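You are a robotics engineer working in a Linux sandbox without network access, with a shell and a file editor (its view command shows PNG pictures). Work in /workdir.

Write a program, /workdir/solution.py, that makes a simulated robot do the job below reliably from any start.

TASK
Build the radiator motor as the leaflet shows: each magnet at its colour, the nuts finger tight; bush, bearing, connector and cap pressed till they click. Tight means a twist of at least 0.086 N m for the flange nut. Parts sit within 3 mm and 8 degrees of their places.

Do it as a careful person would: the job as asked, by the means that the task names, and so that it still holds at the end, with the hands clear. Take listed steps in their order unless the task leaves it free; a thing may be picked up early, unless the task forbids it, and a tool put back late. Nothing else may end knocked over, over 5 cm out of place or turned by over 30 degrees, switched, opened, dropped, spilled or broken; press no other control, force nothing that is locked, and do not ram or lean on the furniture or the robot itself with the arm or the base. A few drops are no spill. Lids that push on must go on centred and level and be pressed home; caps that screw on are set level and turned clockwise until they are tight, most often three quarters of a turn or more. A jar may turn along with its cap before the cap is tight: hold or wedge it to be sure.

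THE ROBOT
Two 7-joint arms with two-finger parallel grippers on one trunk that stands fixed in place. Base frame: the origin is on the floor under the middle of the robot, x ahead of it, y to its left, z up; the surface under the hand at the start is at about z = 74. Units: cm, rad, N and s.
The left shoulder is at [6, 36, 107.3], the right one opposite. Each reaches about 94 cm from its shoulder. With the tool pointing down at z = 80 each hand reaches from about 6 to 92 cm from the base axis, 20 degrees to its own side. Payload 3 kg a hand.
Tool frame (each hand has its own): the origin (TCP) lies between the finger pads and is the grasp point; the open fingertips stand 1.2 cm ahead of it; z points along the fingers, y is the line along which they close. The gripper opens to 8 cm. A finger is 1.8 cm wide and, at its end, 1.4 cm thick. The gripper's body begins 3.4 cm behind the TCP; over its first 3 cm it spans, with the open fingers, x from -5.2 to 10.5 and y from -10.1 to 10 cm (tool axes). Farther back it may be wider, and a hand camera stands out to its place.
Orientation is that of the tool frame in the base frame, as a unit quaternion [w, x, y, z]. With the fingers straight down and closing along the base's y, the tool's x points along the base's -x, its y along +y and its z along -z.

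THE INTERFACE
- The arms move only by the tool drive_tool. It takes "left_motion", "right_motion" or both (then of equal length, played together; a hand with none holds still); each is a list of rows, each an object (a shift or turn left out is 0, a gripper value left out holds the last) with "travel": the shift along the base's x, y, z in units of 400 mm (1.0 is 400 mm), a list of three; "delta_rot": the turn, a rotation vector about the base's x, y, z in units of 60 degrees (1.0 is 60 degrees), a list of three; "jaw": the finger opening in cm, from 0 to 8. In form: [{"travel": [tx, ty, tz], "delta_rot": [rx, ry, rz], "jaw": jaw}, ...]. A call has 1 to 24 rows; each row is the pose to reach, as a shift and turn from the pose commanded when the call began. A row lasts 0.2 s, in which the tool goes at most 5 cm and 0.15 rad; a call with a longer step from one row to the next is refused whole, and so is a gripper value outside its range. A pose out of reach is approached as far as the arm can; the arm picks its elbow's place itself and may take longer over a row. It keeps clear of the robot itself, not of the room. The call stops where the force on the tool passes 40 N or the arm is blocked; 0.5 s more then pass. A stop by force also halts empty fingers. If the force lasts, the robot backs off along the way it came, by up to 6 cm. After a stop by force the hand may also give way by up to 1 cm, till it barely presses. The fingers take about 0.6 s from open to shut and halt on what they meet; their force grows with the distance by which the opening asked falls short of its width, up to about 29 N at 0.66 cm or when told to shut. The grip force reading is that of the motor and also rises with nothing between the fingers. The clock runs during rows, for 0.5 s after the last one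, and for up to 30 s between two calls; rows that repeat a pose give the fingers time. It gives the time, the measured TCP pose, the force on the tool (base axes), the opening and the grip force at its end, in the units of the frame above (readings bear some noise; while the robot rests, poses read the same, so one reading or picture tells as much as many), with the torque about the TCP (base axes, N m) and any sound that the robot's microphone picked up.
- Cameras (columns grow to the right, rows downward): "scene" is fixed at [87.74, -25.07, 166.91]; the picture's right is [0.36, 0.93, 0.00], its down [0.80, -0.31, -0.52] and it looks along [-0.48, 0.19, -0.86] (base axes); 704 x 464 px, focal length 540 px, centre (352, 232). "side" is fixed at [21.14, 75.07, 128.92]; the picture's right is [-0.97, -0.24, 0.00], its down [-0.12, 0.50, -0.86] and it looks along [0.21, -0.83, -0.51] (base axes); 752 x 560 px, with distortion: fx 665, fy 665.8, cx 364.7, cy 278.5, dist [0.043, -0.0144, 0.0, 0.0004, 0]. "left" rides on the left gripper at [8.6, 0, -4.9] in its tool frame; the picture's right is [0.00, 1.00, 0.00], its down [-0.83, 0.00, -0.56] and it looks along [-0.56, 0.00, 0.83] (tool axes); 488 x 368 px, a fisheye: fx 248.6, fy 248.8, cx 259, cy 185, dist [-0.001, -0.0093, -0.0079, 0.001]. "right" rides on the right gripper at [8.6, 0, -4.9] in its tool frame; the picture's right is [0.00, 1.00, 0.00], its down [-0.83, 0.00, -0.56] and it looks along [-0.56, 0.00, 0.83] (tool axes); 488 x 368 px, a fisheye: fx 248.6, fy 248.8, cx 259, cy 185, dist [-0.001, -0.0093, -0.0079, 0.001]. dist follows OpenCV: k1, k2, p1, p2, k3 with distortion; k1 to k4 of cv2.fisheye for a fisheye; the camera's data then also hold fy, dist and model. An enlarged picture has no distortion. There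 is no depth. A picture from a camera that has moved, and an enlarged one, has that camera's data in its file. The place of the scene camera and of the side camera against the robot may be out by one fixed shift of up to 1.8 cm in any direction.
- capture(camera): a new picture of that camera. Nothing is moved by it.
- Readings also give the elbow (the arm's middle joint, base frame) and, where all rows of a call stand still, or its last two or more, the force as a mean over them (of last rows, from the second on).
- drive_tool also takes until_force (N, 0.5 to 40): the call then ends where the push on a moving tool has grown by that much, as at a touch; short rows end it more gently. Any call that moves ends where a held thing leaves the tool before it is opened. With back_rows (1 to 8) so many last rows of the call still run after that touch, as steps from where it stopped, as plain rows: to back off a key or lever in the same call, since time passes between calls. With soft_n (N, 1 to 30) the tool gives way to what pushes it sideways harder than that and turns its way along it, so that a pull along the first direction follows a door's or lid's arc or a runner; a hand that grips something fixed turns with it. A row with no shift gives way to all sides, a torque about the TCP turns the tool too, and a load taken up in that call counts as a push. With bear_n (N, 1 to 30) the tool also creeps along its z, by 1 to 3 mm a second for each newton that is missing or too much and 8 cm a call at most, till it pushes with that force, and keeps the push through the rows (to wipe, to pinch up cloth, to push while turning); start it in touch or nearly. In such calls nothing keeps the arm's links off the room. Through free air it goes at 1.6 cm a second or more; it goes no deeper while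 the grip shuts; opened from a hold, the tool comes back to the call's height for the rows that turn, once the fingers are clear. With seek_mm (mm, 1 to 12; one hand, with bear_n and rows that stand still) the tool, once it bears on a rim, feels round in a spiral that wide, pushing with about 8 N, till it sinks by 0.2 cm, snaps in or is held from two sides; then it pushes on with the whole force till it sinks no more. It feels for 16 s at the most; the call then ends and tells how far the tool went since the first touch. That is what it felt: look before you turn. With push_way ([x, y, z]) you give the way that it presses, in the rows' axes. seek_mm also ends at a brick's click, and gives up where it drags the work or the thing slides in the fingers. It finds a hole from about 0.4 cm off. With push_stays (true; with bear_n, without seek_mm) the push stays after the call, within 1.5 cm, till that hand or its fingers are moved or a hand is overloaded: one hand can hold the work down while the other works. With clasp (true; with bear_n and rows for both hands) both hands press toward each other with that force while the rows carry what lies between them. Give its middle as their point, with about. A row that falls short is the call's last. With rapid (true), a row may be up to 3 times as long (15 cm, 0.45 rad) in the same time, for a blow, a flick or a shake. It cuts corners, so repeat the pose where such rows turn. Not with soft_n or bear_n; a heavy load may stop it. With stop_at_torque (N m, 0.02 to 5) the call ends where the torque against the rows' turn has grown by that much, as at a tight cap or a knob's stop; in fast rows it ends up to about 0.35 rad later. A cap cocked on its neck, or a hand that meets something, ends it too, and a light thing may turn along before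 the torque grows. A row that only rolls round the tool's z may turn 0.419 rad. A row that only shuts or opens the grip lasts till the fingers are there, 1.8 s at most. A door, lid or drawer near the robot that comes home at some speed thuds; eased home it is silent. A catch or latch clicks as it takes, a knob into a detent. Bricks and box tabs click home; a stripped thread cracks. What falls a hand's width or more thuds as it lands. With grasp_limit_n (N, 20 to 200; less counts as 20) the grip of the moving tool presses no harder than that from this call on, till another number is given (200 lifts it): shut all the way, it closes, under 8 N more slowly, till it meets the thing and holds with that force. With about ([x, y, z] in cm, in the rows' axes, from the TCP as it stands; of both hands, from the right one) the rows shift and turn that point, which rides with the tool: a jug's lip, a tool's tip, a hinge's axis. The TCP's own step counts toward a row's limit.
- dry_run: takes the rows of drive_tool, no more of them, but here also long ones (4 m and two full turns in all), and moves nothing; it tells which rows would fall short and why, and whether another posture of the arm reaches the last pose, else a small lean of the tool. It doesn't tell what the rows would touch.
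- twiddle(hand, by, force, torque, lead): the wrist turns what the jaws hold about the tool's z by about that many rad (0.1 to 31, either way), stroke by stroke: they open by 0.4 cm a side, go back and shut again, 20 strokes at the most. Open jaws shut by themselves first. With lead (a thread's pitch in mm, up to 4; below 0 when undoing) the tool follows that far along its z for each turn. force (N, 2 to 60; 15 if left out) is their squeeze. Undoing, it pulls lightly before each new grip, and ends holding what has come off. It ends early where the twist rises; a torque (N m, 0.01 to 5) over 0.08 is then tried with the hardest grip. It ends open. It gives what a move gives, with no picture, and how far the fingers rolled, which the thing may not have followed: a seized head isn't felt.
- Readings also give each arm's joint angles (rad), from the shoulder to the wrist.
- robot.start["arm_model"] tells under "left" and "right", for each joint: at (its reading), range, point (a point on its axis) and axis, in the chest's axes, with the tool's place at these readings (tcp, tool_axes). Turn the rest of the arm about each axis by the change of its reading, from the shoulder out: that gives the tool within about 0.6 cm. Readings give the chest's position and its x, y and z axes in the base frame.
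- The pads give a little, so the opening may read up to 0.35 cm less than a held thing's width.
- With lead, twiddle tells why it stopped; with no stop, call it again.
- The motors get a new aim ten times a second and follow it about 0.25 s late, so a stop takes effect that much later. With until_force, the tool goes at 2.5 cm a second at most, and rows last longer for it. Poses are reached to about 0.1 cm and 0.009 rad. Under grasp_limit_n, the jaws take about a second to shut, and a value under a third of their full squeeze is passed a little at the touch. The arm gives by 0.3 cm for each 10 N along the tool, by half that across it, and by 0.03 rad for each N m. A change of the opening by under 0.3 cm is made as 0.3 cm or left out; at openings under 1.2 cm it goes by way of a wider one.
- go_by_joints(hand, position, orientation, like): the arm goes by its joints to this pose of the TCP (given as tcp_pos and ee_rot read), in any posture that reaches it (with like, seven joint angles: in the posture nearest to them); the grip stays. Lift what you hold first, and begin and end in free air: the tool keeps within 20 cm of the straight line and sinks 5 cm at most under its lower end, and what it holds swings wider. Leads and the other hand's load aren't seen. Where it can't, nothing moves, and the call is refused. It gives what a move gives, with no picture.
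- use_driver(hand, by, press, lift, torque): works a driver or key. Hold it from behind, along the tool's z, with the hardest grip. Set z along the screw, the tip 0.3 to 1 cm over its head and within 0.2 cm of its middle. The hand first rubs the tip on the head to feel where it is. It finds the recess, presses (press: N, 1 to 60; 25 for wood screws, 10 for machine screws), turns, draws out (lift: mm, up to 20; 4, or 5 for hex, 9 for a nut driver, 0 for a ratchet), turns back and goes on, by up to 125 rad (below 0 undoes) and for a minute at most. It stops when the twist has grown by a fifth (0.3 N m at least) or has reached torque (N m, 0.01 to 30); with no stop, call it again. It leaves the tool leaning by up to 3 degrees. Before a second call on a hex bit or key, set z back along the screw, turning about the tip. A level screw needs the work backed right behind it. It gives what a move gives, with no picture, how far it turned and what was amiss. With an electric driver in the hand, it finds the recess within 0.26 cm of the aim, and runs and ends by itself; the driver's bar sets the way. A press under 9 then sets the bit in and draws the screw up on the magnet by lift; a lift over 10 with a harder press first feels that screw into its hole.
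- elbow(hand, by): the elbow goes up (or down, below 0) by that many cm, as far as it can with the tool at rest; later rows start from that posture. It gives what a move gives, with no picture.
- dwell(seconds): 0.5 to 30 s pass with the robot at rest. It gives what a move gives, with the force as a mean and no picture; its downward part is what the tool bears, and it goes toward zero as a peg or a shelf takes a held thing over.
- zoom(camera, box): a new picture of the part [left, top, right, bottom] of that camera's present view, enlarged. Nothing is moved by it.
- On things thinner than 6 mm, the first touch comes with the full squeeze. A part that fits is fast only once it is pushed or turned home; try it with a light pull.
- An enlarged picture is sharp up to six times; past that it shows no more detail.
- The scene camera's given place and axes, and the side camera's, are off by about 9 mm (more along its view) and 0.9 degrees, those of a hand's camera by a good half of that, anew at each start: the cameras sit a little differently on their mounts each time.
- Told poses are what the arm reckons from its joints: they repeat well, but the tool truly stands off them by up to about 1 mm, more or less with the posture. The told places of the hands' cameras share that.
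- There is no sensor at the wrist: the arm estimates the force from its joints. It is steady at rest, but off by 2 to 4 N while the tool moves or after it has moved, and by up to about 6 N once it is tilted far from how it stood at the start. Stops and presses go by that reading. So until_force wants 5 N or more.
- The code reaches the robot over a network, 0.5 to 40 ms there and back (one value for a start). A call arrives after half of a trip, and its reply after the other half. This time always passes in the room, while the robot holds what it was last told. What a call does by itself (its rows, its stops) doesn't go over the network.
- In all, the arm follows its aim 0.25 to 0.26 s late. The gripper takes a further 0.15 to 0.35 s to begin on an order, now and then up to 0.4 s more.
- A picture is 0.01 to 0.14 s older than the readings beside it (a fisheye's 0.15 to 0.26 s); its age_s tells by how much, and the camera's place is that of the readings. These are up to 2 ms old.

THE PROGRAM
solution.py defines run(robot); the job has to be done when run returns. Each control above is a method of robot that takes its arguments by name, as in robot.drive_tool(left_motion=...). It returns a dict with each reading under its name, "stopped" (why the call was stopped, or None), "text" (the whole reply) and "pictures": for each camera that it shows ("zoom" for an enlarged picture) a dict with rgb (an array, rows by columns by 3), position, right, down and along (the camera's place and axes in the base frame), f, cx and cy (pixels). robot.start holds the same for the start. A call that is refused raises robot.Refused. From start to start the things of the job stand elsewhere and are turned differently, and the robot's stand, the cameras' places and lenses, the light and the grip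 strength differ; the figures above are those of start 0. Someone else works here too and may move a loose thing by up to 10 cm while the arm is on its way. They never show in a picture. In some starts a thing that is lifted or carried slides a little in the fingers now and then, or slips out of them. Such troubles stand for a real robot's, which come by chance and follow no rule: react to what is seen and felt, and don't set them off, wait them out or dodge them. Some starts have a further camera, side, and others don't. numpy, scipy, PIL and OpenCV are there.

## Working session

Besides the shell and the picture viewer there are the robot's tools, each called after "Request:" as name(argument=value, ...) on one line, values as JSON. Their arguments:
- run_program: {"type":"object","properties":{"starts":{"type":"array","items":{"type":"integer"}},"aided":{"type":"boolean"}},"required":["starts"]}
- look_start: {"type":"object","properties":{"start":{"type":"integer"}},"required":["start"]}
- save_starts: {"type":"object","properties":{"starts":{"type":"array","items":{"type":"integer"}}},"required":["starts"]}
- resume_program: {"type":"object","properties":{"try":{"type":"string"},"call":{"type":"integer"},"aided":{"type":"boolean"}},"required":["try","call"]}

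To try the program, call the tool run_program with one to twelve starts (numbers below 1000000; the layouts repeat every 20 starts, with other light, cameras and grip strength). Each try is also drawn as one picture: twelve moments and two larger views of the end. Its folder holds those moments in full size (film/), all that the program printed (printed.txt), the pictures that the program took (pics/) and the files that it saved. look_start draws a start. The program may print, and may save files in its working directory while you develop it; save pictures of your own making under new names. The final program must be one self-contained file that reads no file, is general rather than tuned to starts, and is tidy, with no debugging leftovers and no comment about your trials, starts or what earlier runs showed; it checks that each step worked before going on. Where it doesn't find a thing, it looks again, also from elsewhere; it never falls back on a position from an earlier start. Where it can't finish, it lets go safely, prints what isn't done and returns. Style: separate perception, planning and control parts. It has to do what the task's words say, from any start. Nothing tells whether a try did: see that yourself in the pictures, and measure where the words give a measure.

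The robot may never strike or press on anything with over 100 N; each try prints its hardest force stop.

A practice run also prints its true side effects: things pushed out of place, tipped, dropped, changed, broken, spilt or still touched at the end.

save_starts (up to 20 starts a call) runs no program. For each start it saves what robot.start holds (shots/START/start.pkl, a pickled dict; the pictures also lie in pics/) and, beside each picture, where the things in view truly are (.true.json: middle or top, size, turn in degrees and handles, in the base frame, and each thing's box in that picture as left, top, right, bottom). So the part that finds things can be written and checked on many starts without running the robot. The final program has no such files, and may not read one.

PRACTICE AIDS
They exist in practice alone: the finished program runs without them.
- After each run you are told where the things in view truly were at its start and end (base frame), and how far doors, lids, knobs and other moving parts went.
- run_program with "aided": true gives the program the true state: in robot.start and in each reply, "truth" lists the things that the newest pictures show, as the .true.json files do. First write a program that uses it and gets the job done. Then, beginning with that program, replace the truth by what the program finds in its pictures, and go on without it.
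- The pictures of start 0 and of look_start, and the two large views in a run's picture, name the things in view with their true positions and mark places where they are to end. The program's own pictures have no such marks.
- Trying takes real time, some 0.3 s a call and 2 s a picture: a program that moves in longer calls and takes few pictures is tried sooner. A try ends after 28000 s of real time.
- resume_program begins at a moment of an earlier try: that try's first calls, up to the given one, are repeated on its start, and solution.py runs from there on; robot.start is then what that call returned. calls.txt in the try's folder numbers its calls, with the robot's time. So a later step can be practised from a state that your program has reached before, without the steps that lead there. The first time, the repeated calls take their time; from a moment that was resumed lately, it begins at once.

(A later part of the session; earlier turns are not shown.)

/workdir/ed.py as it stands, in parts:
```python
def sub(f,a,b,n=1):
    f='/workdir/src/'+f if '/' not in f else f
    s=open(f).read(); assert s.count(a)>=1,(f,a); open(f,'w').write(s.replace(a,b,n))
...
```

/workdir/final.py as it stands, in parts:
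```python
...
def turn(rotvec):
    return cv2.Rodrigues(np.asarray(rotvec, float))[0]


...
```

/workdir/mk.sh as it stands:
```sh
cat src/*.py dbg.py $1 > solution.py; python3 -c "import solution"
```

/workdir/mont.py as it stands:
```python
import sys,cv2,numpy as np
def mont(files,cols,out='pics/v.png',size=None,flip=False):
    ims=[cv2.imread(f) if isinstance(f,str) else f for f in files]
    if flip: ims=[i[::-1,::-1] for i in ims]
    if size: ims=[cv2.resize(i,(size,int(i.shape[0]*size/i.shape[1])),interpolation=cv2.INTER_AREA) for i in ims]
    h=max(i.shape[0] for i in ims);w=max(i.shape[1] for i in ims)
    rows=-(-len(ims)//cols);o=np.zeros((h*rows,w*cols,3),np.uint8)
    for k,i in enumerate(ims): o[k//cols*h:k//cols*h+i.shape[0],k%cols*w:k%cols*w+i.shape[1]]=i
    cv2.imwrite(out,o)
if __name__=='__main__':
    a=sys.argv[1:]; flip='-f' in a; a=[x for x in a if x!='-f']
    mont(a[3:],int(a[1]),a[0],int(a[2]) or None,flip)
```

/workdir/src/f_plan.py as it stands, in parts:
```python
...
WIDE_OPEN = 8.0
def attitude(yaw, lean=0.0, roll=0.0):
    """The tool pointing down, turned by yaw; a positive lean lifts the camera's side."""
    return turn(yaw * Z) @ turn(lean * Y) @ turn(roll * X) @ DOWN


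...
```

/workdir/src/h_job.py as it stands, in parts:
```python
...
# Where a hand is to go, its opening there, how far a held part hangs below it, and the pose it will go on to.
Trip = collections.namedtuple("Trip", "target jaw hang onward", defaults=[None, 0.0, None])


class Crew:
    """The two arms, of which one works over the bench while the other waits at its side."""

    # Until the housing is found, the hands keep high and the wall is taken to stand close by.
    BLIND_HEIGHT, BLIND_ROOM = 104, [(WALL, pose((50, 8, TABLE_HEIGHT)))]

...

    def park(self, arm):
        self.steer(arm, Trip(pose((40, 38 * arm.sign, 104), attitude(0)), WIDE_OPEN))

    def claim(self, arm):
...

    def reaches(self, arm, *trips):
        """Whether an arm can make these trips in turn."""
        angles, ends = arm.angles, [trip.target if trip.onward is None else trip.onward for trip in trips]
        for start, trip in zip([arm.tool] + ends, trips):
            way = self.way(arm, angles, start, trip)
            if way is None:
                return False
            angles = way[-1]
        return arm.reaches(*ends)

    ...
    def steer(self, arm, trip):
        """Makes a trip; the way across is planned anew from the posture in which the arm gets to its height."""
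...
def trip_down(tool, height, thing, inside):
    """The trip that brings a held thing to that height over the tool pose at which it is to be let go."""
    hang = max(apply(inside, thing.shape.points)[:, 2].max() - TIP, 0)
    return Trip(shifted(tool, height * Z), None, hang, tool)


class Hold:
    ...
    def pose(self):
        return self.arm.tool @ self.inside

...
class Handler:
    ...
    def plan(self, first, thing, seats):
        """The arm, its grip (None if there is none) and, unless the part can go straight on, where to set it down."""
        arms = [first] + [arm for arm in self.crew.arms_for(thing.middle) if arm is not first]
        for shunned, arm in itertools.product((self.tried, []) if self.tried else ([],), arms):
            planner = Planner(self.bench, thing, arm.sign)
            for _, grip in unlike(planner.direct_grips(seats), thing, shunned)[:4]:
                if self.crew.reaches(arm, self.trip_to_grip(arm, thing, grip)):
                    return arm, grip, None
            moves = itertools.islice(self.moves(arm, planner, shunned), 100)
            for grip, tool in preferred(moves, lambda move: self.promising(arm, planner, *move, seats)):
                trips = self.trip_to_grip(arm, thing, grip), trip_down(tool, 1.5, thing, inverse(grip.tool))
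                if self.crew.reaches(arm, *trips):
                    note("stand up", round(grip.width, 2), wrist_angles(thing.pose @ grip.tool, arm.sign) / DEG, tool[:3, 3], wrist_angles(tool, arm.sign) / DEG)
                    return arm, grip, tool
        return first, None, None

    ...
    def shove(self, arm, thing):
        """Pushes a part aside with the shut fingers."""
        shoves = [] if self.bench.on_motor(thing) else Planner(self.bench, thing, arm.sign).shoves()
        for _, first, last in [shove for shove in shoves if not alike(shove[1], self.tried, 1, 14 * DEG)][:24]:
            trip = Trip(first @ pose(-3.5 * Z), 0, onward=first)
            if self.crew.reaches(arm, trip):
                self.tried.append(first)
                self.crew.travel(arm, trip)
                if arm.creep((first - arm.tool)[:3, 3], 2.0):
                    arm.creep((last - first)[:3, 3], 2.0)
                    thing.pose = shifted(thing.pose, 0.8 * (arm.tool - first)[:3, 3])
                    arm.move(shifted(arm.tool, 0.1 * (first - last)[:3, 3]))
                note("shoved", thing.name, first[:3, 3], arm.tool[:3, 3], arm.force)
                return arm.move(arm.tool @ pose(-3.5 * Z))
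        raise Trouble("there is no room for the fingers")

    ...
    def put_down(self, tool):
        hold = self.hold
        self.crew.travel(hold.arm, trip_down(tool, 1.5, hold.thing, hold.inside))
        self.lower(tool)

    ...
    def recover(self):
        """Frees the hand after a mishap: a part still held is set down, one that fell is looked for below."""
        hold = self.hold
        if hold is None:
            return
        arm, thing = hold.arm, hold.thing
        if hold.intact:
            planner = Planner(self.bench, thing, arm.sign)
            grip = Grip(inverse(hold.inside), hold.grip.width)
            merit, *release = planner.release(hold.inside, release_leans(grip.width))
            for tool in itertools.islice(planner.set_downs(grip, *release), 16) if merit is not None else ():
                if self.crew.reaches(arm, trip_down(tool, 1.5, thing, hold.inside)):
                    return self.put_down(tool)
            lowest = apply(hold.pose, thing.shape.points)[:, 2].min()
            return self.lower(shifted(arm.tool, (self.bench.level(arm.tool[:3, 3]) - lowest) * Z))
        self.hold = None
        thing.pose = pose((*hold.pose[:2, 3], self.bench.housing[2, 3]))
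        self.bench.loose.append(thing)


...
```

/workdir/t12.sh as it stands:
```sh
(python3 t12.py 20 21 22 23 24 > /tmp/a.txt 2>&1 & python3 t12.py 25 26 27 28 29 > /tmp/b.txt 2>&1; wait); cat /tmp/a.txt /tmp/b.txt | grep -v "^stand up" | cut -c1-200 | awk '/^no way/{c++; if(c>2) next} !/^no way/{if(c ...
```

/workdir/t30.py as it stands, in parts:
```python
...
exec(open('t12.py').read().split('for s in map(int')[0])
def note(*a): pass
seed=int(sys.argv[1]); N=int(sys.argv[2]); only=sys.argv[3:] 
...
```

```bash
cd /workdir && export OMP_NUM_THREADS=1 && python3 - <<'P'
from ed import *
sub('src/h_job.py','''    def park(self, arm):
        self.steer(arm, Trip(pose((40, 38 * arm.sign, 104), attitude(0)), WIDE_OPEN))
''','''    def park(self, arm):
        self.steer(arm, trip_home(arm))
''')
sub('src/h_job.py','''Trip = collections.namedtuple("Trip", "target jaw hang onward", defaults=[None, 0.0, None])

''','''Trip = collections.namedtuple("Trip", "target jaw hang onward", defaults=[None, 0.0, None])


def trip_home(arm):
    """The trip to where an arm waits. A tilted hand must not go where that trip would be barred."""
    return Trip(pose((40, 38 * arm.sign, 104), attitude(0)), WIDE_OPEN)

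''')
sub('src/h_job.py','''                if self.crew.reaches(arm, *trips):
                    note("stand up"''','''                if self.crew.reaches(arm, *trips, trip_home(arm)):
                    note("stand up"''')
sub('src/h_job.py','''            if self.crew.reaches(arm, trip):
                self.tried.append(first)''','''            if self.crew.reaches(arm, trip, trip_home(arm)):
                self.tried.append(first)''')
sub('src/h_job.py','''                if self.crew.reaches(arm, trip_down(tool, 1.5, thing, hold.inside)):
                    return self.put_down(tool)''','''                if self.crew.reaches(arm, trip_down(tool, 1.5, thing, hold.inside), trip_home(arm)):
                    return self.put_down(tool)''')
P
sh mk.sh; (python3 t30.py 0 200 96 > /tmp/a.txt 2>&1 & python3 t30.py 1200 100 1205 > /tmp/b.txt 2>&1; wait); cat /tmp/a.txt /tmp/b.txt
```

```text
no way left [34.783 11.147 76.834] [ 40.  38. 104.] [-0. -0.  0.] [ 2.04   0.824 -0.834  2.466  2.659  0.05  -1.234]
stand up 1.56 [-64.467 -28.     -0.   ] [34.93  11.402 76.834] [-60. -32.   0.]
stand up 1.56 [-59.995  24.     -0.   ] [35.078 11.858 76.624] [-90. -28.   0.]
96 nut [30.9  0.8 75.7] tilt 97 depth 0.9 ['move', 'move'] ok 7
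no way left [41.973  8.281 76.653] [ 40.  38. 104.] [-0. -0.  0.] [-0.236  0.769  0.467  2.271 -1.953 -0.256  0.503]
no way left [41.679  7.986 76.653] [ 40.  38. 104.] [-0. -0.  0.] [ 1.394  0.649 -0.402  2.619  0.64  -0.432  0.47 ]
no way left [44.166  3.693 76.593] [43.972 10.283 78.153] [-90. -32.   0.] [ 0.885  0.593 -0.192  2.557 -0.123 -0.491  0.228]
no way left [44.166  3.693 76.593] [43.824 10.243 78.153] [-60. -32.   0.] [ 0.885  0.593 -0.192  2.557 -0.123 -0.491  0.228]
no way left [44.166  3.693 76.593] [43.717 10.135 78.153] [-30. -32.   0.] [ 0.885  0.593 -0.192  2.557 -0.123 -0.491  0.228]
no way left [43.97  12.283 76.653] [ 40.  38. 104.] [-0. -0.  0.] [-0.37   0.839  0.622  2.092 -2.758 -0.294  1.271]
no way left [44.166  3.693 76.593] [43.823 12.243 78.153] [-60. -32.   0.] [ 0.885  0.593 -0.192  2.557 -0.123 -0.491  0.228]
no way left [44.166  3.693 76.593] [44.117 12.243 78.153] [-120.  -32.    0.] [ 0.885  0.593 -0.192  2.557 -0.123 -0.491  0.228]
no way left [43.675 11.988 76.653] [ 40.  38. 104.] [-0. -0.  0.] [ 1.232  0.634 -0.386  2.67   0.469 -0.51   0.5  ]
no way left [47.823 12.247 76.653] [ 40.  38. 104.] [-0. -0.  0.] [ 0.012  0.636  0.244  2.556 -0.604 -0.49  -0.265]
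no way left [44.166  3.693 76.593] [47.97  12.286 78.153] [-90. -32.   0.] [ 0.885  0.593 -0.192  2.557 -0.123 -0.491  0.228]
no way left [44.166  3.693 76.593] [47.715 12.139 78.153] [-30. -32.   0.] [ 0.885  0.593 -0.192  2.557 -0.123 -0.491  0.228]
no way left [44.166  3.693 76.593] [48.117 12.247 78.153] [-120.  -32.    0.] [ 0.885  0.593 -0.192  2.557 -0.123 -0.491  0.228]
no way left [44.166  3.693 76.593] [43.821 14.243 78.153] [-60. -32.   0.] [ 0.885  0.593 -0.192  2.557 -0.123 -0.491  0.228]
no way left [43.968 14.283 76.653] [ 40.  38. 104.] [-0. -0.  0.] [-0.417  0.832  0.612  2.113 -2.737 -0.307  1.205]
no way left [44.166  3.693 76.593] [44.115 14.243 78.153] [-120.  -32.    0.] [ 0.885  0.593 -0.192  2.557 -0.123 -0.491  0.228]
no way left [44.166  3.693 76.593] [44.223 14.135 78.153] [-150.  -32.    0.] [ 0.885  0.593 -0.192  2.557 -0.123 -0.491  0.228]
no way left [47.821 14.247 76.653] [ 40.  38. 104.] [-0. -0.  0.] [-0.036  0.631  0.23   2.57  -0.671 -0.495 -0.256]
no way left [44.166  3.693 76.593] [47.968 14.286 78.153] [-90. -32.   0.] [ 0.885  0.593 -0.192  2.557 -0.123 -0.491  0.228]
no way left [44.166  3.693 76.593] [47.713 14.139 78.153] [-30. -32.   0.] [ 0.885  0.593 -0.192  2.557 -0.123 -0.491  0.228]
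no way left [44.166  3.693 76.593] [48.115 14.247 78.153] [-120.  -32.    0.] [ 0.885  0.593 -0.192  2.557 -0.123 -0.491  0.228]
stand up 1.56 [-217.066   16.       0.   ] [41.626  7.986 76.571] [-180.   20.    0.]
stand up 1.56 [-180.346    0.      -0.   ] [41.347  7.986 76.962] [-180.   52.    0.]
1205 nut [44.3  3.6 75.5] tilt 97 depth 9.4 ['move', 'move'] ok 21
```

```bash
cd /workdir && export OMP_NUM_THREADS=1 && python3 - <<'P'
from ed import *
sub('src/h_job.py','''    """The trip to where an arm waits. A tilted hand must not go where that trip would be barred."""
''','''    """The trip to where an arm waits."""
''')
sub('src/h_job.py','self.crew.reaches(arm, *trips, trip_home(arm))','self.crew.reaches(arm, *trips, back=True)')
sub('src/h_job.py','self.crew.reaches(arm, trip, trip_home(arm))','self.crew.reaches(arm, trip, back=True)')
sub('src/h_job.py','hold.inside), trip_home(arm)):','hold.inside), back=True):')
sub('src/h_job.py','''    def reaches(self, arm, *trips):
        """Whether an arm can make these trips in turn."""
''','''    def reaches(self, arm, *trips, back=False):
        """Whether an arm can make these trips in turn and, if that is asked, get back to where it waits."""
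''')
sub('src/h_job.py','''        for start, trip in zip([arm.tool] + ends, trips):
''','''        for start, trip in zip([arm.tool] + ends, trips + (trip_home(arm),) if back else trips):
''')
P
sh mk.sh; sh final.sh; sed -i 's/^def note(\*a): pass$/import solution as _S; _S.note=lambda *a: None/' t30.py; head -5 t30.py; grep -n "note" dev.py | head
```

```text
2615 lines; longest 120
unused ['_', 'run']
undefined set()
# random placements round the mat's edges and near the robot: can the planner get each part to a seat?
exec(open('t12.py').read().split('for s in map(int')[0])
import solution as _S; _S.note=lambda *a: None
seed=int(sys.argv[1]); N=int(sys.argv[2]); only=sys.argv[3:] 
start=pickle.load(open('shots/10/start.pkl','rb'))
107:def note_rivals(r): RIV.append(r)
108:def note(*a): print(*a)
109:def note_drift(*a): pass
110:def note_leap(lift, arm, target):
111:    if lift: note('leap', lift, arm.side, target[:3,3].round(), (wrist_angles(target, arm.sign) / DEG).round())
114:    for l in open(glob.glob(f'/workdir/runs/{run}*/notes.txt')[0]):
```

```bash
cd /workdir && export OMP_NUM_THREADS=1 && sed -n 1,12p dev.py && time sh t12.sh | grep -v "^no way\|\.\.\."
```

```text
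import glob,pickle,time,sys,os
_src=''.join(open(f).read() for f in sorted(glob.glob('/workdir/src/*.py')))
exec(compile(_src,'ALL','exec'))
from mont import mont
np.set_printoptions(suppress=True,linewidth=200,precision=3)
def load(run,tag=None,hand=None,mount=None):
    out=[]
    for p in pickle.load(open(glob.glob(f'/workdir/runs/{run}*/views.pkl')[0],'rb')):
        if (tag is None or p['tag']==tag) and (hand is None or p['hand']==hand):
            m=MOUNT if mount is None else mount[p['hand']]
            v=View(p,m,p['opening']); v.hand=p['hand']; v.tag=p['tag']; out.append(v)
    return out
== 20 [51.98 -2.  ]
  MANY red magnet 2
  MANY connector 2
swings [2, 3] [0.55, 0.64] 38
== 21 [47.1  -2.04]
swings [0, 3] [0.44, 0.67] 26
== 22 [52.17 -1.94]
  MANY blue magnet 2
swings [2, 5] [0.62, 0.75] 32
== 23 [47.22  2.98]
  MANY connector 2
swings [4, 7] [0.65, 0.72] 38
== 24 [47.    3.12]
  MANY blue magnet 2
swings [3, 4] [0.53, 1.11] 18
== 25 [52.14 -1.95]
  MANY brush 2
  MANY connector 2
swings [3, 4] [0.76, 0.65] 33
== 26 [ 52.04 -11.99]
  MANY connector 2
swings [0, 1] [0.53, 0.7] 23
== 27 [47.1   8.01]
swings [2, 2] [0.63, 0.64] 10
== 28 [47.06  3.11]
  MANY connector 2
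swings [2, 4] [0.64, 0.72] 27
== 29 [52.14 -2.07]
swings [0, 5] [0.58, 0.84] 25
real	2m34.490s
user	4m33.287s
sys	0m0.467s
```

```bash
cd /workdir && export OMP_NUM_THREADS=1 && sed -i 's/^import solution as _S; _S.note=lambda \*a: None$/def note(*a): pass/' t30.py && sh mk.sh && cp -r src src_024
```

```text
(no output)
```

Request:
run_program(starts=[122,128,141,130,132,119])

```text
start 122: the program ran to its end; ended at 1993 s after 940 calls; force stops 0; side effects: none; picture: runs/024_start122/film.png
truly, at the start (base frame, cm): red field magnet middle [46.1, 31.7, 76.3], turned 81.0 degrees; blue field magnet middle [40.6, 22.5, 76.3], turned -90.0 degrees; red field magnet middle [40.6, 10.5, 76.3], turned -90.0 degrees; blue field magnet middle [32.4, 11.7, 74.6], turned -16.0 degrees; rewound armature middle [33.6, 0.6, 77.5], turned -64.0 degrees; brush plate middle [54.5, 13.5, 75.7], turned -90.0 degrees; carbon brush middle [38.8, -37.0, 75.4], turned -77.0 degrees; carbon brush middle [50.2, -35.1, 75.4], turned 90.0 degrees; carbon brush middle [51.0, -21.5, 75.4], turned 133.0 degrees; carbon brush middle [43.9, -15.4, 75.4], turned 19.0 degrees; nylon spacer middle [32.0, -44.9, 74.3], turned 117.0 degrees; motor end shield middle [63.0, 27.6, 75.7], turned 152.0 degrees; bronze bush middle [42.8, -21.7, 75.4], turned -89.0 degrees; shaft bearing middle [48.5, -42.1, 74.4], turned -125.0 degrees; flange nut middle [39.1, -18.0, 75.3], turned -90.0 degrees; flange nut middle [31.8, -19.0, 74.4], turned 136.0 degrees
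truly, at the end (base frame, cm): red field magnet middle [52.1, 2.1, 77.5], turned 91.0 degrees; blue field magnet middle [48.1, -2.0, 77.5], turned 179.0 degrees; red field magnet middle [52.1, -6.0, 77.5], turned -89.0 degrees; blue field magnet middle [56.2, -2.0, 77.5], turned 0.0 degrees; rewound armature middle [52.1, -2.0, 78.8], turned -64.0 degrees; brush plate middle [51.1, -2.0, 80.1], turned -90.0 degrees; carbon brush middle [54.7, -2.0, 80.1], turned -180.0 degrees; carbon brush middle [52.2, -4.5, 80.1], turned 91.0 degrees; carbon brush middle [49.7, -2.0, 80.1], turned 1.0 degrees; carbon brush middle [52.2, 0.6, 80.1], turned 90.0 degrees; nylon spacer middle [52.1, -2.0, 81.0], turned -151.0 degrees; motor end shield middle [52.0, -2.0, 81.7], turned -90.0 degrees; bronze bush middle [52.1, -2.0, 75.8], turned -58.0 degrees; shaft bearing middle [52.1, -2.0, 81.8], turned -80.0 degrees; flange nut middle [56.0, -6.6, 81.6], turned -84.0 degrees; flange nut middle [47.5, 1.9, 81.6], turned 120.0 degrees
The brush did not go in: the right arm was stopped: stopped in row 5 (right hand): the held thing left the tool; the commanded pose is now the measured one.
The nut has to be taken again: the right arm was stopped: stopped in row 7 (right hand): the held thing left the tool; the commanded pose is now the measured one.
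The connector did not go in: the right arm was stopped: stopped in row 7 (right hand): the held thing left the tool; the commanded pose is now the measured one.

start 128: the program ran to its end; ended at 1947 s after 907 calls; force stops 0; side effects: none; picture: runs/024_start128/film.png
truly, at the start (base frame, cm): red field magnet middle [46.7, 32.2, 76.3], turned 63.0 degrees; blue field magnet middle [35.6, 27.5, 76.3], turned -90.0 degrees; red field magnet middle [31.0, 9.0, 76.3], turned -173.0 degrees; blue field magnet middle [26.5, 28.7, 75.4], turned 12.0 degrees; rewound armature middle [53.5, -19.3, 78.4], turned 38.0 degrees; brush plate middle [49.1, 20.8, 75.7], turned -126.0 degrees; carbon brush middle [44.3, -16.6, 75.4], turned 12.0 degrees; carbon brush middle [43.6, -38.3, 74.5], turned -122.0 degrees; carbon brush middle [26.5, -22.5, 74.5], turned -110.0 degrees; carbon brush middle [27.3, -38.0, 74.5], turned 172.0 degrees; nylon spacer middle [36.9, -37.3, 74.3], turned 136.0 degrees; motor end shield middle [44.9, 42.1, 75.3], turned -90.0 degrees; bronze bush middle [53.0, -37.3, 74.5], turned 8.0 degrees; shaft bearing middle [68.4, -25.2, 74.4], turned -120.0 degrees; flange nut middle [34.1, -13.0, 75.3], turned -90.0 degrees; flange nut middle [27.3, -16.5, 74.4], turned 24.0 degrees
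truly, at the end (base frame, cm): red field magnet middle [47.1, 7.0, 77.5], turned 90.0 degrees; blue field magnet middle [43.0, 3.0, 77.5], turned -179.0 degrees; red field magnet middle [47.1, -1.0, 77.5], turned -90.0 degrees; blue field magnet middle [51.1, 3.0, 77.5], turned 0.0 degrees; rewound armature middle [47.1, 3.0, 78.8], turned 68.0 degrees; brush plate middle [46.0, 3.0, 80.1], turned -90.0 degrees; carbon brush middle [47.1, 5.5, 80.1], turned 90.0 degrees; carbon brush middle [47.1, 0.4, 80.1], turned -91.0 degrees; carbon brush middle [49.6, 2.9, 80.1], turned 180.0 degrees; carbon brush middle [44.6, 3.0, 80.1], turned 0.0 degrees; nylon spacer middle [47.1, 3.0, 81.0], turned -180.0 degrees; motor end shield middle [46.9, 3.0, 81.7], turned -90.0 degrees; bronze bush middle [47.1, 3.0, 75.8], turned 49.0 degrees; shaft bearing middle [47.1, 3.0, 81.8], turned -45.0 degrees; flange nut middle [51.0, 7.6, 81.6], turned -68.0 degrees; flange nut middle [42.5, 6.8, 81.6], turned 47.0 degrees
The red magnet did not go in: the left arm was stopped: stopped in row 5 (left hand): the held thing left the tool; the commanded pose is now the measured one.
The brush has to be taken again: the brush is not where it was.

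start 141: the program ran to its end; ended at 2103 s after 1044 calls; force stops 0; side effects: none; picture: runs/024_start141/film.png
truly, at the start (base frame, cm): red field magnet middle [41.6, 30.5, 76.3], turned -37.0 degrees; blue field magnet middle [35.6, 22.5, 76.3], turned -90.0 degrees; red field magnet middle [30.8, 14.7, 76.3], turned 112.0 degrees; blue field magnet middle [26.5, 20.7, 75.4], turned -10.0 degrees; rewound armature middle [65.9, -33.1, 77.5], turned 79.0 degrees; brush plate middle [45.7, 13.1, 75.7], turned -105.0 degrees; carbon brush middle [46.6, -21.2, 75.4], turned -11.0 degrees; carbon brush middle [28.4, -19.8, 74.5], turned -161.0 degrees; carbon brush middle [32.7, -2.3, 75.4], turned 109.0 degrees; carbon brush middle [52.9, -38.2, 75.1], turned 114.0 degrees; nylon spacer middle [26.3, -35.9, 74.3], turned -115.0 degrees; motor end shield middle [59.1, 28.4, 75.7], turned -75.0 degrees; bronze bush middle [56.4, -28.7, 75.4], turned -54.0 degrees; shaft bearing middle [27.5, -15.9, 74.4], turned -128.0 degrees; flange nut middle [34.1, -18.0, 75.3], turned -90.0 degrees; flange nut middle [30.4, -24.0, 75.3], turned -34.0 degrees
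truly, at the end (base frame, cm): red field magnet middle [47.1, 2.0, 77.5], turned 89.0 degrees; blue field magnet middle [43.1, -2.0, 77.5], turned 180.0 degrees; red field magnet middle [47.1, -6.1, 77.5], turned -90.0 degrees; blue field magnet middle [51.2, -2.0, 77.5], turned 0.0 degrees; rewound armature middle [47.1, -2.0, 78.8], turned 127.0 degrees; brush plate middle [46.0, -2.0, 80.1], turned -90.0 degrees; carbon brush middle [47.1, 0.6, 80.1], turned 90.0 degrees; carbon brush middle [49.6, -2.0, 80.1], turned -180.0 degrees; carbon brush middle [47.1, -4.5, 80.1], turned -91.0 degrees; carbon brush middle [44.6, -2.0, 80.1], turned 0.0 degrees; nylon spacer middle [47.1, -2.0, 81.0], turned -41.0 degrees; motor end shield middle [47.0, -2.0, 81.7], turned -90.0 degrees; bronze bush middle [47.1, -2.0, 75.8], turned 11.0 degrees; shaft bearing middle [47.1, -2.0, 81.8], turned -110.0 degrees; flange nut middle [42.5, 1.8, 81.6], turned -76.0 degrees; flange nut middle [51.0, 2.6, 81.6], turned -9.0 degrees
The brush does not sit right yet.

start 130: the program ran to its end; ended at 2021 s after 971 calls; force stops 0; side effects: none; picture: runs/024_start130/film.png
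truly, at the start (base frame, cm): red field magnet middle [32.8, 48.7, 75.4], turned 116.0 degrees; blue field magnet middle [35.6, 32.5, 76.3], turned -90.0 degrees; red field magnet middle [26.7, 16.9, 75.4], turned -16.0 degrees; blue field magnet middle [31.7, 25.4, 76.3], turned 130.0 degrees; rewound armature middle [39.6, -37.2, 77.5], turned -176.0 degrees; brush plate middle [49.5, 23.5, 75.7], turned -90.0 degrees; carbon brush middle [34.7, 7.1, 75.4], turned -93.0 degrees; carbon brush middle [33.2, 2.2, 75.4], turned -160.0 degrees; carbon brush middle [47.3, -9.1, 75.4], turned -64.0 degrees; carbon brush middle [52.4, -12.3, 75.4], turned 63.0 degrees; nylon spacer middle [37.9, -5.9, 75.2], turned 147.0 degrees; motor end shield middle [50.3, 40.4, 75.7], turned 170.0 degrees; bronze bush middle [31.5, -17.7, 75.4], turned 161.0 degrees; shaft bearing middle [60.6, -26.6, 74.4], turned -56.0 degrees; flange nut middle [34.1, -8.0, 75.3], turned -90.0 degrees; flange nut middle [26.4, -13.8, 74.4], turned -54.0 degrees
truly, at the end (base frame, cm): red field magnet middle [47.2, 3.9, 77.5], turned -90.0 degrees; blue field magnet middle [43.1, 8.0, 77.5], turned 180.0 degrees; red field magnet middle [47.1, 12.0, 77.5], turned 90.0 degrees; blue field magnet middle [51.2, 8.0, 77.5], turned 0.0 degrees; rewound armature middle [47.1, 8.0, 78.8], turned -131.0 degrees; brush plate middle [46.0, 8.0, 80.1], turned -89.0 degrees; carbon brush middle [49.7, 8.0, 80.1], turned -178.0 degrees; carbon brush middle [47.1, 5.4, 80.1], turned 91.0 degrees; carbon brush middle [44.6, 7.9, 80.1], turned 1.0 degrees; carbon brush middle [47.1, 10.5, 80.1], turned 92.0 degrees; nylon spacer middle [47.1, 8.0, 81.0], turned 148.0 degrees; motor end shield middle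 [47.0, 8.0, 81.7], turned -90.0 degrees; bronze bush middle [47.1, 8.0, 75.8], turned 174.0 degrees; shaft bearing middle [47.1, 8.0, 81.8], turned 37.0 degrees; flange nut middle [51.0, 12.6, 81.6], turned -127.0 degrees; flange nut middle [51.0, 3.4, 81.6], turned -78.0 degrees
The shield did not go in: the left arm was stopped: stopped in row 4 (left hand): the held thing left the tool; the commanded pose is now the measured one.
The cap did not go in: the right arm was stopped: stopped in row 5 (right hand): the held thing left the tool; the commanded pose is now the measured one.
The cap did not go in: the right arm was stopped: stopped in row 5 (right hand): the held thing left the tool; the commanded pose is now the measured one.

start 132: the program ran to its end; ended at 1871 s after 863 calls; force stops 1, the hardest at 40 N; side effects: none; picture: runs/024_start132/film.png
truly, at the start (base frame, cm): red field magnet middle [32.7, 30.4, 75.4], turned 47.0 degrees; blue field magnet middle [40.6, 22.5, 76.3], turned -90.0 degrees; red field magnet middle [37.0, 2.7, 76.3], turned -84.0 degrees; blue field magnet middle [37.1, 16.2, 76.3], turned 93.0 degrees; rewound armature middle [60.8, -15.5, 78.4], turned 94.0 degrees; brush plate middle [54.5, 13.5, 75.7], turned -90.0 degrees; carbon brush middle [48.3, -43.4, 74.5], turned -75.0 degrees; carbon brush middle [32.3, -39.4, 74.5], turned -93.0 degrees; carbon brush middle [36.8, -24.2, 75.4], turned -108.0 degrees; carbon brush middle [54.6, -30.2, 75.4], turned 154.0 degrees; nylon spacer middle [62.2, -24.3, 75.2], turned 92.0 degrees; motor end shield middle [54.2, 31.0, 75.7], turned -54.0 degrees; bronze bush middle [79.2, -26.3, 74.5], turned -118.0 degrees; shaft bearing middle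 [58.0, -43.1, 74.4], turned -147.0 degrees; flange nut middle [39.1, -18.0, 75.3], turned -90.0 degrees; flange nut middle [30.4, -22.8, 74.4], turned -156.0 degrees
truly, at the end (base frame, cm): red field magnet middle [52.1, 2.1, 77.5], turned 89.0 degrees; blue field magnet middle [48.0, -2.0, 77.5], turned 180.0 degrees; red field magnet middle [52.1, -6.0, 77.5], turned -89.0 degrees; blue field magnet middle [56.1, -2.0, 77.5], turned 0.0 degrees; rewound armature middle [52.1, -2.0, 78.8], turned 109.0 degrees; brush plate middle [51.0, -2.0, 80.1], turned -90.0 degrees; carbon brush middle [54.6, -2.0, 80.1], turned -180.0 degrees; carbon brush middle [49.6, -2.0, 80.1], turned 1.0 degrees; carbon brush middle [52.1, 0.5, 80.1], turned -90.0 degrees; carbon brush middle [52.1, -4.5, 80.1], turned -89.0 degrees; nylon spacer middle [52.1, -2.0, 81.0], turned 108.0 degrees; motor end shield middle [51.9, -2.0, 81.7], turned -90.0 degrees; bronze bush middle [52.1, -2.0, 75.8], turned -103.0 degrees; shaft bearing middle [52.1, -2.0, 81.8], turned -101.0 degrees; flange nut middle [55.9, -6.6, 81.6], turned -92.0 degrees; flange nut middle [47.5, -5.8, 81.6], turned -148.0 degrees

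start 119: the program ran to its end; ended at 1968 s after 907 calls; force stops 0; side effects: none; picture: runs/024_start119/film.png
truly, at the start (base frame, cm): red field magnet middle [38.9, 31.0, 74.6], turned -24.0 degrees; blue field magnet middle [40.6, 17.5, 76.3], turned -90.0 degrees; red field magnet middle [40.6, 5.5, 76.3], turned -90.0 degrees; blue field magnet middle [37.2, 13.9, 76.3], turned 91.0 degrees; rewound armature middle [44.7, -50.6, 77.5], turned 174.0 degrees; brush plate middle [54.5, 8.5, 75.7], turned -90.0 degrees; carbon brush middle [64.6, -33.4, 75.2], turned -37.0 degrees; carbon brush middle [66.5, -49.3, 74.5], turned -130.0 degrees; carbon brush middle [62.1, -29.1, 75.4], turned -104.0 degrees; carbon brush middle [32.1, -19.4, 74.5], turned -30.0 degrees; nylon spacer middle [61.9, -38.8, 75.2], turned -109.0 degrees; motor end shield middle [56.0, 30.0, 75.5], turned 7.0 degrees; bronze bush middle [58.8, -48.5, 74.5], turned 152.0 degrees; shaft bearing middle [44.8, -31.0, 75.3], turned -62.0 degrees; flange nut middle [39.1, -23.0, 75.3], turned -90.0 degrees; flange nut middle [31.8, -31.0, 74.4], turned 171.0 degrees
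truly, at the end (base frame, cm): red field magnet middle [52.1, -3.0, 77.5], turned 90.0 degrees; blue field magnet middle [48.1, -7.0, 77.5], turned -180.0 degrees; red field magnet middle [52.1, -11.0, 77.5], turned -90.0 degrees; blue field magnet middle [56.2, -7.0, 77.5], turned 0.0 degrees; rewound armature middle [52.1, -7.0, 78.8], turned -140.0 degrees; brush plate middle [51.0, -7.0, 80.1], turned -90.0 degrees; carbon brush middle [49.6, -7.0, 80.1], turned 180.0 degrees; carbon brush middle [54.6, -7.0, 80.1], turned -180.0 degrees; carbon brush middle [52.1, -9.5, 80.1], turned -90.0 degrees; carbon brush middle [52.1, -4.5, 80.1], turned -90.0 degrees; nylon spacer middle [52.1, -7.0, 81.0], turned -79.0 degrees; motor end shield middle [52.0, -7.0, 81.7], turned -90.0 degrees; bronze bush middle [52.1, -7.0, 75.8], turned 177.0 degrees; shaft bearing middle [52.1, -7.0, 81.8], turned -31.0 degrees; flange nut middle [47.5, -10.9, 81.6], turned -87.0 degrees; flange nut middle [55.9, -11.6, 81.6], turned -158.0 degrees
The bush has to be taken again: the bush is not where it was.
```

```bash
cd /workdir; for d in runs/024_*; do echo == $d $(grep -c Fitted $d/notes.txt); grep -E ">>|blocked|shoved|leap|cpu|CHECK2|pushed|searching|puzzle" $d/notes.txt | grep -v Fitted | cut -c1-190; done
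```

```text
== runs/024_start119 20
[84 v32] >> The bush has to be taken again: the bush is not where it was.
[907 v182] cpu 213 t 1968.0 MB 351
== runs/024_start122 20
[69 v29] puzzle [75.92 19.46 74.97] 5.8
[74 v32] puzzle [76.02 17.89 74.97] 5.7
[393 v94] >> The brush did not go in: the right arm was stopped: stopped in row 5 (right hand): the held thing left the tool; the commanded pose is now the measured one.
[700 v148] >> The nut has to be taken again: the right arm was stopped: stopped in row 7 (right hand): the held thing left the tool; the commanded pose is now the measured one.
[883 v175] >> The connector did not go in: the right arm was stopped: stopped in row 7 (right hand): the held thing left the tool; the commanded pose is now the measured one.
[940 v185] cpu 241 t 1993.2 MB 395
== runs/024_start128 20
[77 v33] puzzle [49.89 40.88 75.04] 2.4
[155 v49] >> The red magnet did not go in: the left arm was stopped: stopped in row 5 (left hand): the held thing left the tool; the commanded pose is now the measured one.
[379 v95] >> The brush has to be taken again: the brush is not where it was.
[907 v184] cpu 208 t 1946.9 MB 380
== runs/024_start130 20
[51 v21] puzzle [ 40.09 -34.6   74.96] 2.1
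[69 v28] puzzle [53.57 37.53 74.96] 3.2
[160 v47] puzzle [32.4  48.01 74.96] 1.2
[632 v134] >> The shield did not go in: the left arm was stopped: stopped in row 4 (left hand): the held thing left the tool; the commanded pose is now the measured one.
[865 v170] >> The cap did not go in: the right arm was stopped: stopped in row 5 (right hand): the held thing left the tool; the commanded pose is now the measured one.
[883 v174] >> The cap did not go in: the right arm was stopped: stopped in row 5 (right hand): the held thing left the tool; the commanded pose is now the measured one.
[971 v190] cpu 204 t 2021.4 MB 403
== runs/024_start132 20
[58 v25] puzzle [ 59.04 -60.51  75.01] 0.4
[73 v31] puzzle [56.01 37.01 75.01] 0.5
[136 v43] puzzle [38.85  2.27 75.01] 1.3
[165 v50] puzzle [32.73 30.06 75.01] 2.4
[276 v72] puzzle [ 66.48 -16.4   75.01] 0.7
[863 v175] cpu 185 t 1870.6 MB 387
== runs/024_start141 20
[59 v24] puzzle [ 65.45 -37.44  74.97] 1.1
[60 v25] puzzle [ 71.42 -26.85  74.97] 1.7
[79 v33] puzzle [40.2  29.62 74.97] 0.8
[519 v111] CHECK2 brush [-0.1  -0.15  0.2  -9.94  3.42  1.08] 0.64
[519 v111] >> The brush does not sit right yet.
[600 v127] puzzle [ 26.45 -11.85  74.97] 1.2
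[1044 v192] cpu 250 t 2103.1 MB 379
```

View /workdir/runs/024_start122/film.png

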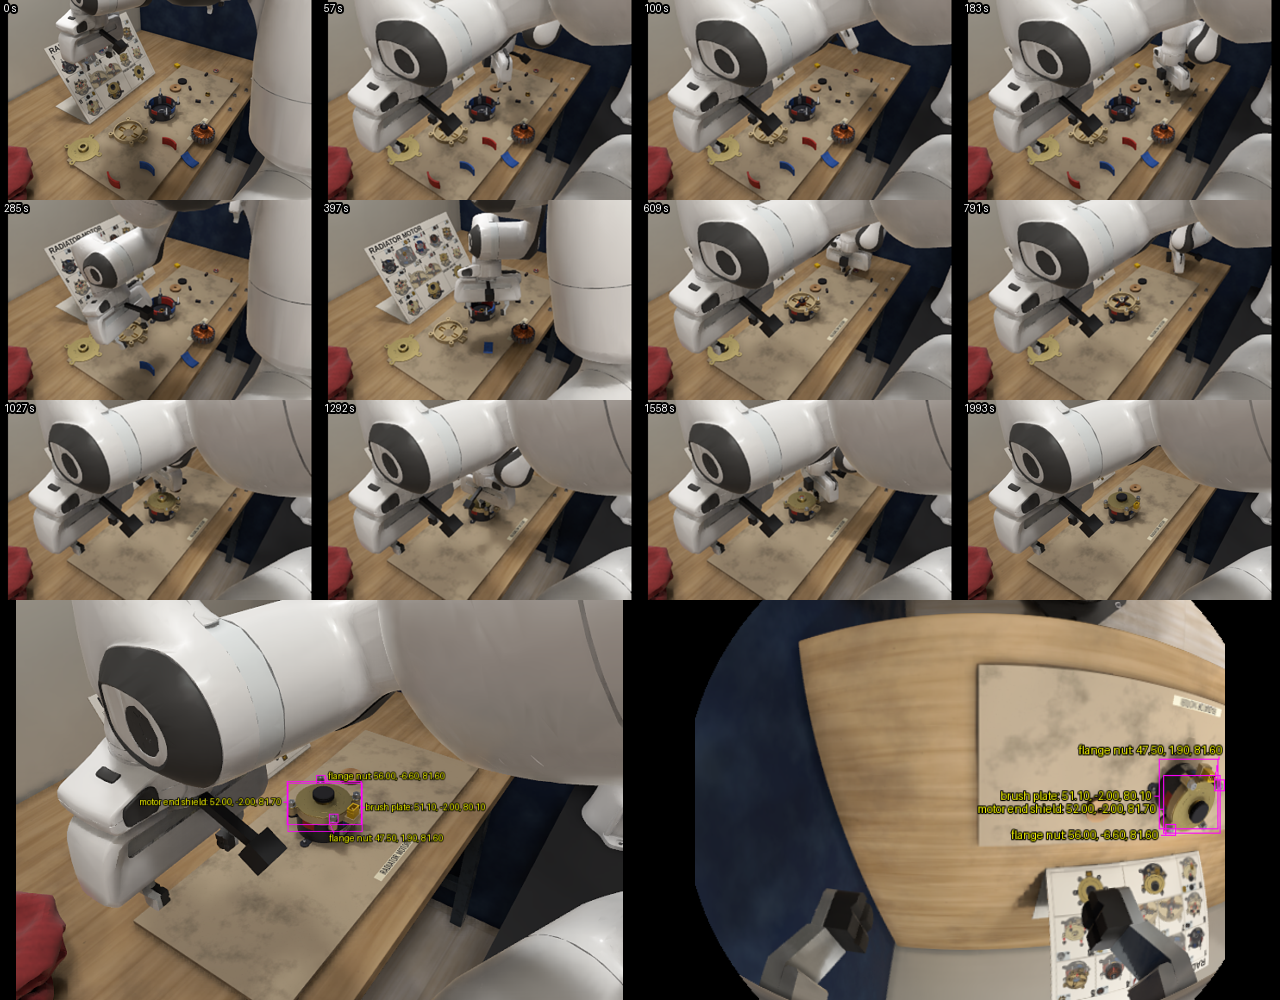

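```bash
cd /workdir && grep -n -i "force" runs/024_start132/replies.txt | grep -i "stopped" | grep -v "push on\|has grown" | head; grep -n "stopped" runs/024_start132/replies.txt | sed 's/[0-9.]\+/N/g' | sort | uniq -c | sort -rn | head -12; for d in runs/024_*; do echo $d; grep -E "\] press|pushed" $d/notes.txt | cut -c1-120 | awk '{printf "%s/%s ", $4, $NF} END {print ""}'; done
```

```text
221:stopped in row 13 (left hand): the force on the tool changed by as much as was asked; the commanded pose now lies on the row's line, as far along as the tool got
486:stopped in row 13 (right hand): the force on the tool changed by as much as was asked; the commanded pose now lies on the row's line, as far along as the tool got
1575:stopped in row 7 (right hand): the force on the tool changed by as much as was asked; the commanded pose now lies on the row's line, as far along as the tool got
4202:stopped in row 14 (right hand): the force on the tool changed by as much as was asked; the commanded pose now lies on the row's line, as far along as the tool got
6882:stopped in row 8 (right hand): the force on the tool changed by as much as was asked; the commanded pose now lies on the row's line, as far along as the tool got
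8601:stopped in row 6 (right hand): the force on the tool changed by as much as was asked; the commanded pose now lies on the row's line, as far along as the tool got
9396:stopped in row 9 (right hand): the force on the tool changed by as much as was asked; the commanded pose now lies on the row's line, as far along as the tool got
10440:stopped in row 6 (right hand): the force on the tool changed by as much as was asked; the commanded pose now lies on the row's line, as far along as the tool got
10680:stopped: the force on the tool passed its limit at 40 N (the readings are from after the stop); the commanded pose is now the measured one
11566:stopped in row 7 (right hand): the force on the tool changed by as much as was asked; the commanded pose now lies on the row's line, as far along as the tool got
     10 N:stopped in row N (right hand): the force on the tool changed by as much as was asked; the commanded pose now lies on the row's line, as far along as the tool got
      6 N:stopped: the twist at the wrist rose to the torque asked for
      1 N:stopped: the force on the tool passed its limit at N N (the readings are from after the stop); the commanded pose is now the measured one
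      1 N:stopped in row N (left hand): the force on the tool changed by as much as was asked; the commanded pose now lies on the row's line, as far along as the tool got
runs/024_start119
12/0 21/1 12/0 21/1 12/1 12/0 21/1 
runs/024_start122
12/1 12/0 21/1 12/1 12/1 
runs/024_start128
12/0 21/1 12/0 21/1 12/0 21/1 12/0 21/1 
runs/024_start130
12/0 21/0 28/1 12/0 21/1 12/0 21/1 12/0 21/1 
runs/024_start132
12/0 21/1 12/0 21/1 12/0 21/1 12/0 21/1 
runs/024_start141
12/0 21/1 12/0 21/1 12/0 21/0 28/1 12/0 21/1 
```

```bash
cd /workdir && grep -v "no way" runs/024_start141/notes.txt | awk -F'[][ ]' '$2>=380 && $2<=660' | cut -c1-170 | grep -E "down|CHECK|held|Fitted|>>|two|shut"
```

```text
[383 v93] CHECK brush [-0.    0.06  0.18  2.62  0.48 -3.05] 0.65
[383 v93] >> Fitted: brush.
[394 v96] two brush [ 28.42 -19.87  74.14   0.     0.    19.  ] [0.   0.01 0.05 0.   0.   0.16] 0.83
[400 v96] shut 0.84 20.9 [-0.9 -0.1  0.4]
[404 v96] put down [-0.01 -0.    0.22] [0.4 0.5 0.8]
[415 v99] two brush [ 35.12 -10.05  75.02   0.34  -0.58  60.37] [-0.01  0.02  0.    1.12 -0.47  0.09] 0.82
[421 v99] shut 0.81 18.1 [ 0.7 -0.1  1.2]
[426 v100] held [ 0.08 -0.    0.12] [0.69 0.07 0.34] 0.8
[434 v101] down 0 [0.03 0.07 0.62] [ 1.2 -0.2  0.3] 0.81
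[436 v102] held [ 0.   -0.04 -0.  ] [1.5  0.21 0.66] 0.79
[444 v103] down 1 [0.06 0.06 0.53] [ 1.2 -0.1  1.4] 0.81
[452 v103] down 2 [0.05 0.04 0.45] [-0.6 -0.7  1.6] 0.81
[460 v103] down 3 [ 0.03 -0.01  0.5 ] [-0.2  0.   1.6] 0.81
[468 v103] down 4 [0.02 0.03 0.48] [ 0.1 -1.4  1.6] 0.81
[473 v103] down 5 [0.06 0.02 0.52] [ 0.2 -0.6  0.6] 0.81
[481 v103] down 6 [0.02 0.04 0.04] [-0.5 -0.9  2.4] 0.81
[484 v104] CHECK brush [-0.01  0.   -0.06  0.18 -0.5   0.18] 0.66
[484 v104] >> Fitted: brush.
[494 v107] two brush [ 52.9  -38.03  74.79  21.35 -30.34 105.59] [-0.02 -0.   -0.03 -0.22 -0.07  0.12] 0.81
[501 v107] shut 0.81 23.6 [-1.7  0.2  0.1]
[506 v108] held [0.   0.08 0.04] [-0.82 -1.59  0.8 ] 0.81
[512 v109] down 0 [-0.02 -0.01  0.11] [-0.9 -1.4  5.3] 0.81
[516 v110] CHECK brush [-0.19  0.11  0.49  3.06  1.94  0.49] 0.65
[519 v111] CHECK2 brush [-0.1  -0.15  0.2  -9.94  3.42  1.08] 0.64
[519 v111] >> The brush does not sit right yet.
[523 v112] two brush [44.67 -2.04 79.75 -1.35 -1.2   0.92] [ 0.16  0.2  -0.1   8.59 -4.75 -0.49] 0.69
[529 v112] shut 0.81 23.1 [ 0.2 -1.3  0.6]
[534 v113] held [0.04 0.02 0.03] [0.51 0.66 0.8 ] 0.81
[540 v114] down 0 [0.03 0.04 0.06] [-1.2 -1.8  4. ] 0.81
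[543 v115] CHECK brush [-0.07  0.05  0.14 -0.16 -0.13 -1.12] 0.71
[543 v115] >> Fitted: brush.
[552 v118] two spacer [ 26.32 -36.03  74.09   0.     0.    -0.03] [ 0.03  0.02  0.02  0.    0.   -0.02] 0.7
[559 v118] shut 1.54 44.2 [ 0.9 -1.4 -0.5]
[563 v118] put down [ 0.08 -0.03  0.05] [ 0.8 -0.8  2. ]
[575 v121] two spacer [ 41.16 -22.12  74.98   0.     0.    -0.06] [-0.    0.02  0.01  0.    0.   -0.06] 0.68
[580 v121] shut 1.54 44.0 [-0.5 -1.3  0.5]
[585 v122] held [-0.06  0.01  0.02] [-0.17 -1.41 -0.01] 0.65
[591 v123] down 0 [-0.01  0.02  0.01] [ 0.  -0.4  3.3] 1.54
[594 v124] CHECK spacer [-0.05  0.01  0.03  0.71 -0.44 -0.01] 0.72
[594 v124] >> Fitted: spacer.
[605 v128] two bearing [ 27.53 -15.98  74.05   0.     0.     0.03] [ 0.01 -0.   -0.01  0.    0.    0.03] 0.81
[613 v128] shut 2.46 41.5 [ 0.5 -1.7  0.8]
[617 v128] put down [-0.06  0.05  0.03] [ 0.5 -0.8  0.7]
[628 v131] two bearing [ 35.06 -10.09  74.98   0.     0.     0.03] [-0.    0.03  0.02  0.    0.    0.03] 0.8
[633 v131] shut 2.44 41.9 [-0.3 -0.3  2.1]
[638 v132] held [-0.04  0.05  0.03] [0.11 0.3  0.  ] 0.74
[644 v133] down 0 [-0.01  0.03  0.77] [-0.4 -0.7  2.1] 2.44
[646 v134] held [ 0.01 -0.01  0.01] [ 0.28  3.16 -0.01] 0.74
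[652 v135] down 1 [-0.    0.06  0.76] [-0.7 -1.1  2. ] 2.44
[658 v135] down 2 [0.03 0.04 0.1 ] [-1.2 -0.6  4.4] 2.44
```

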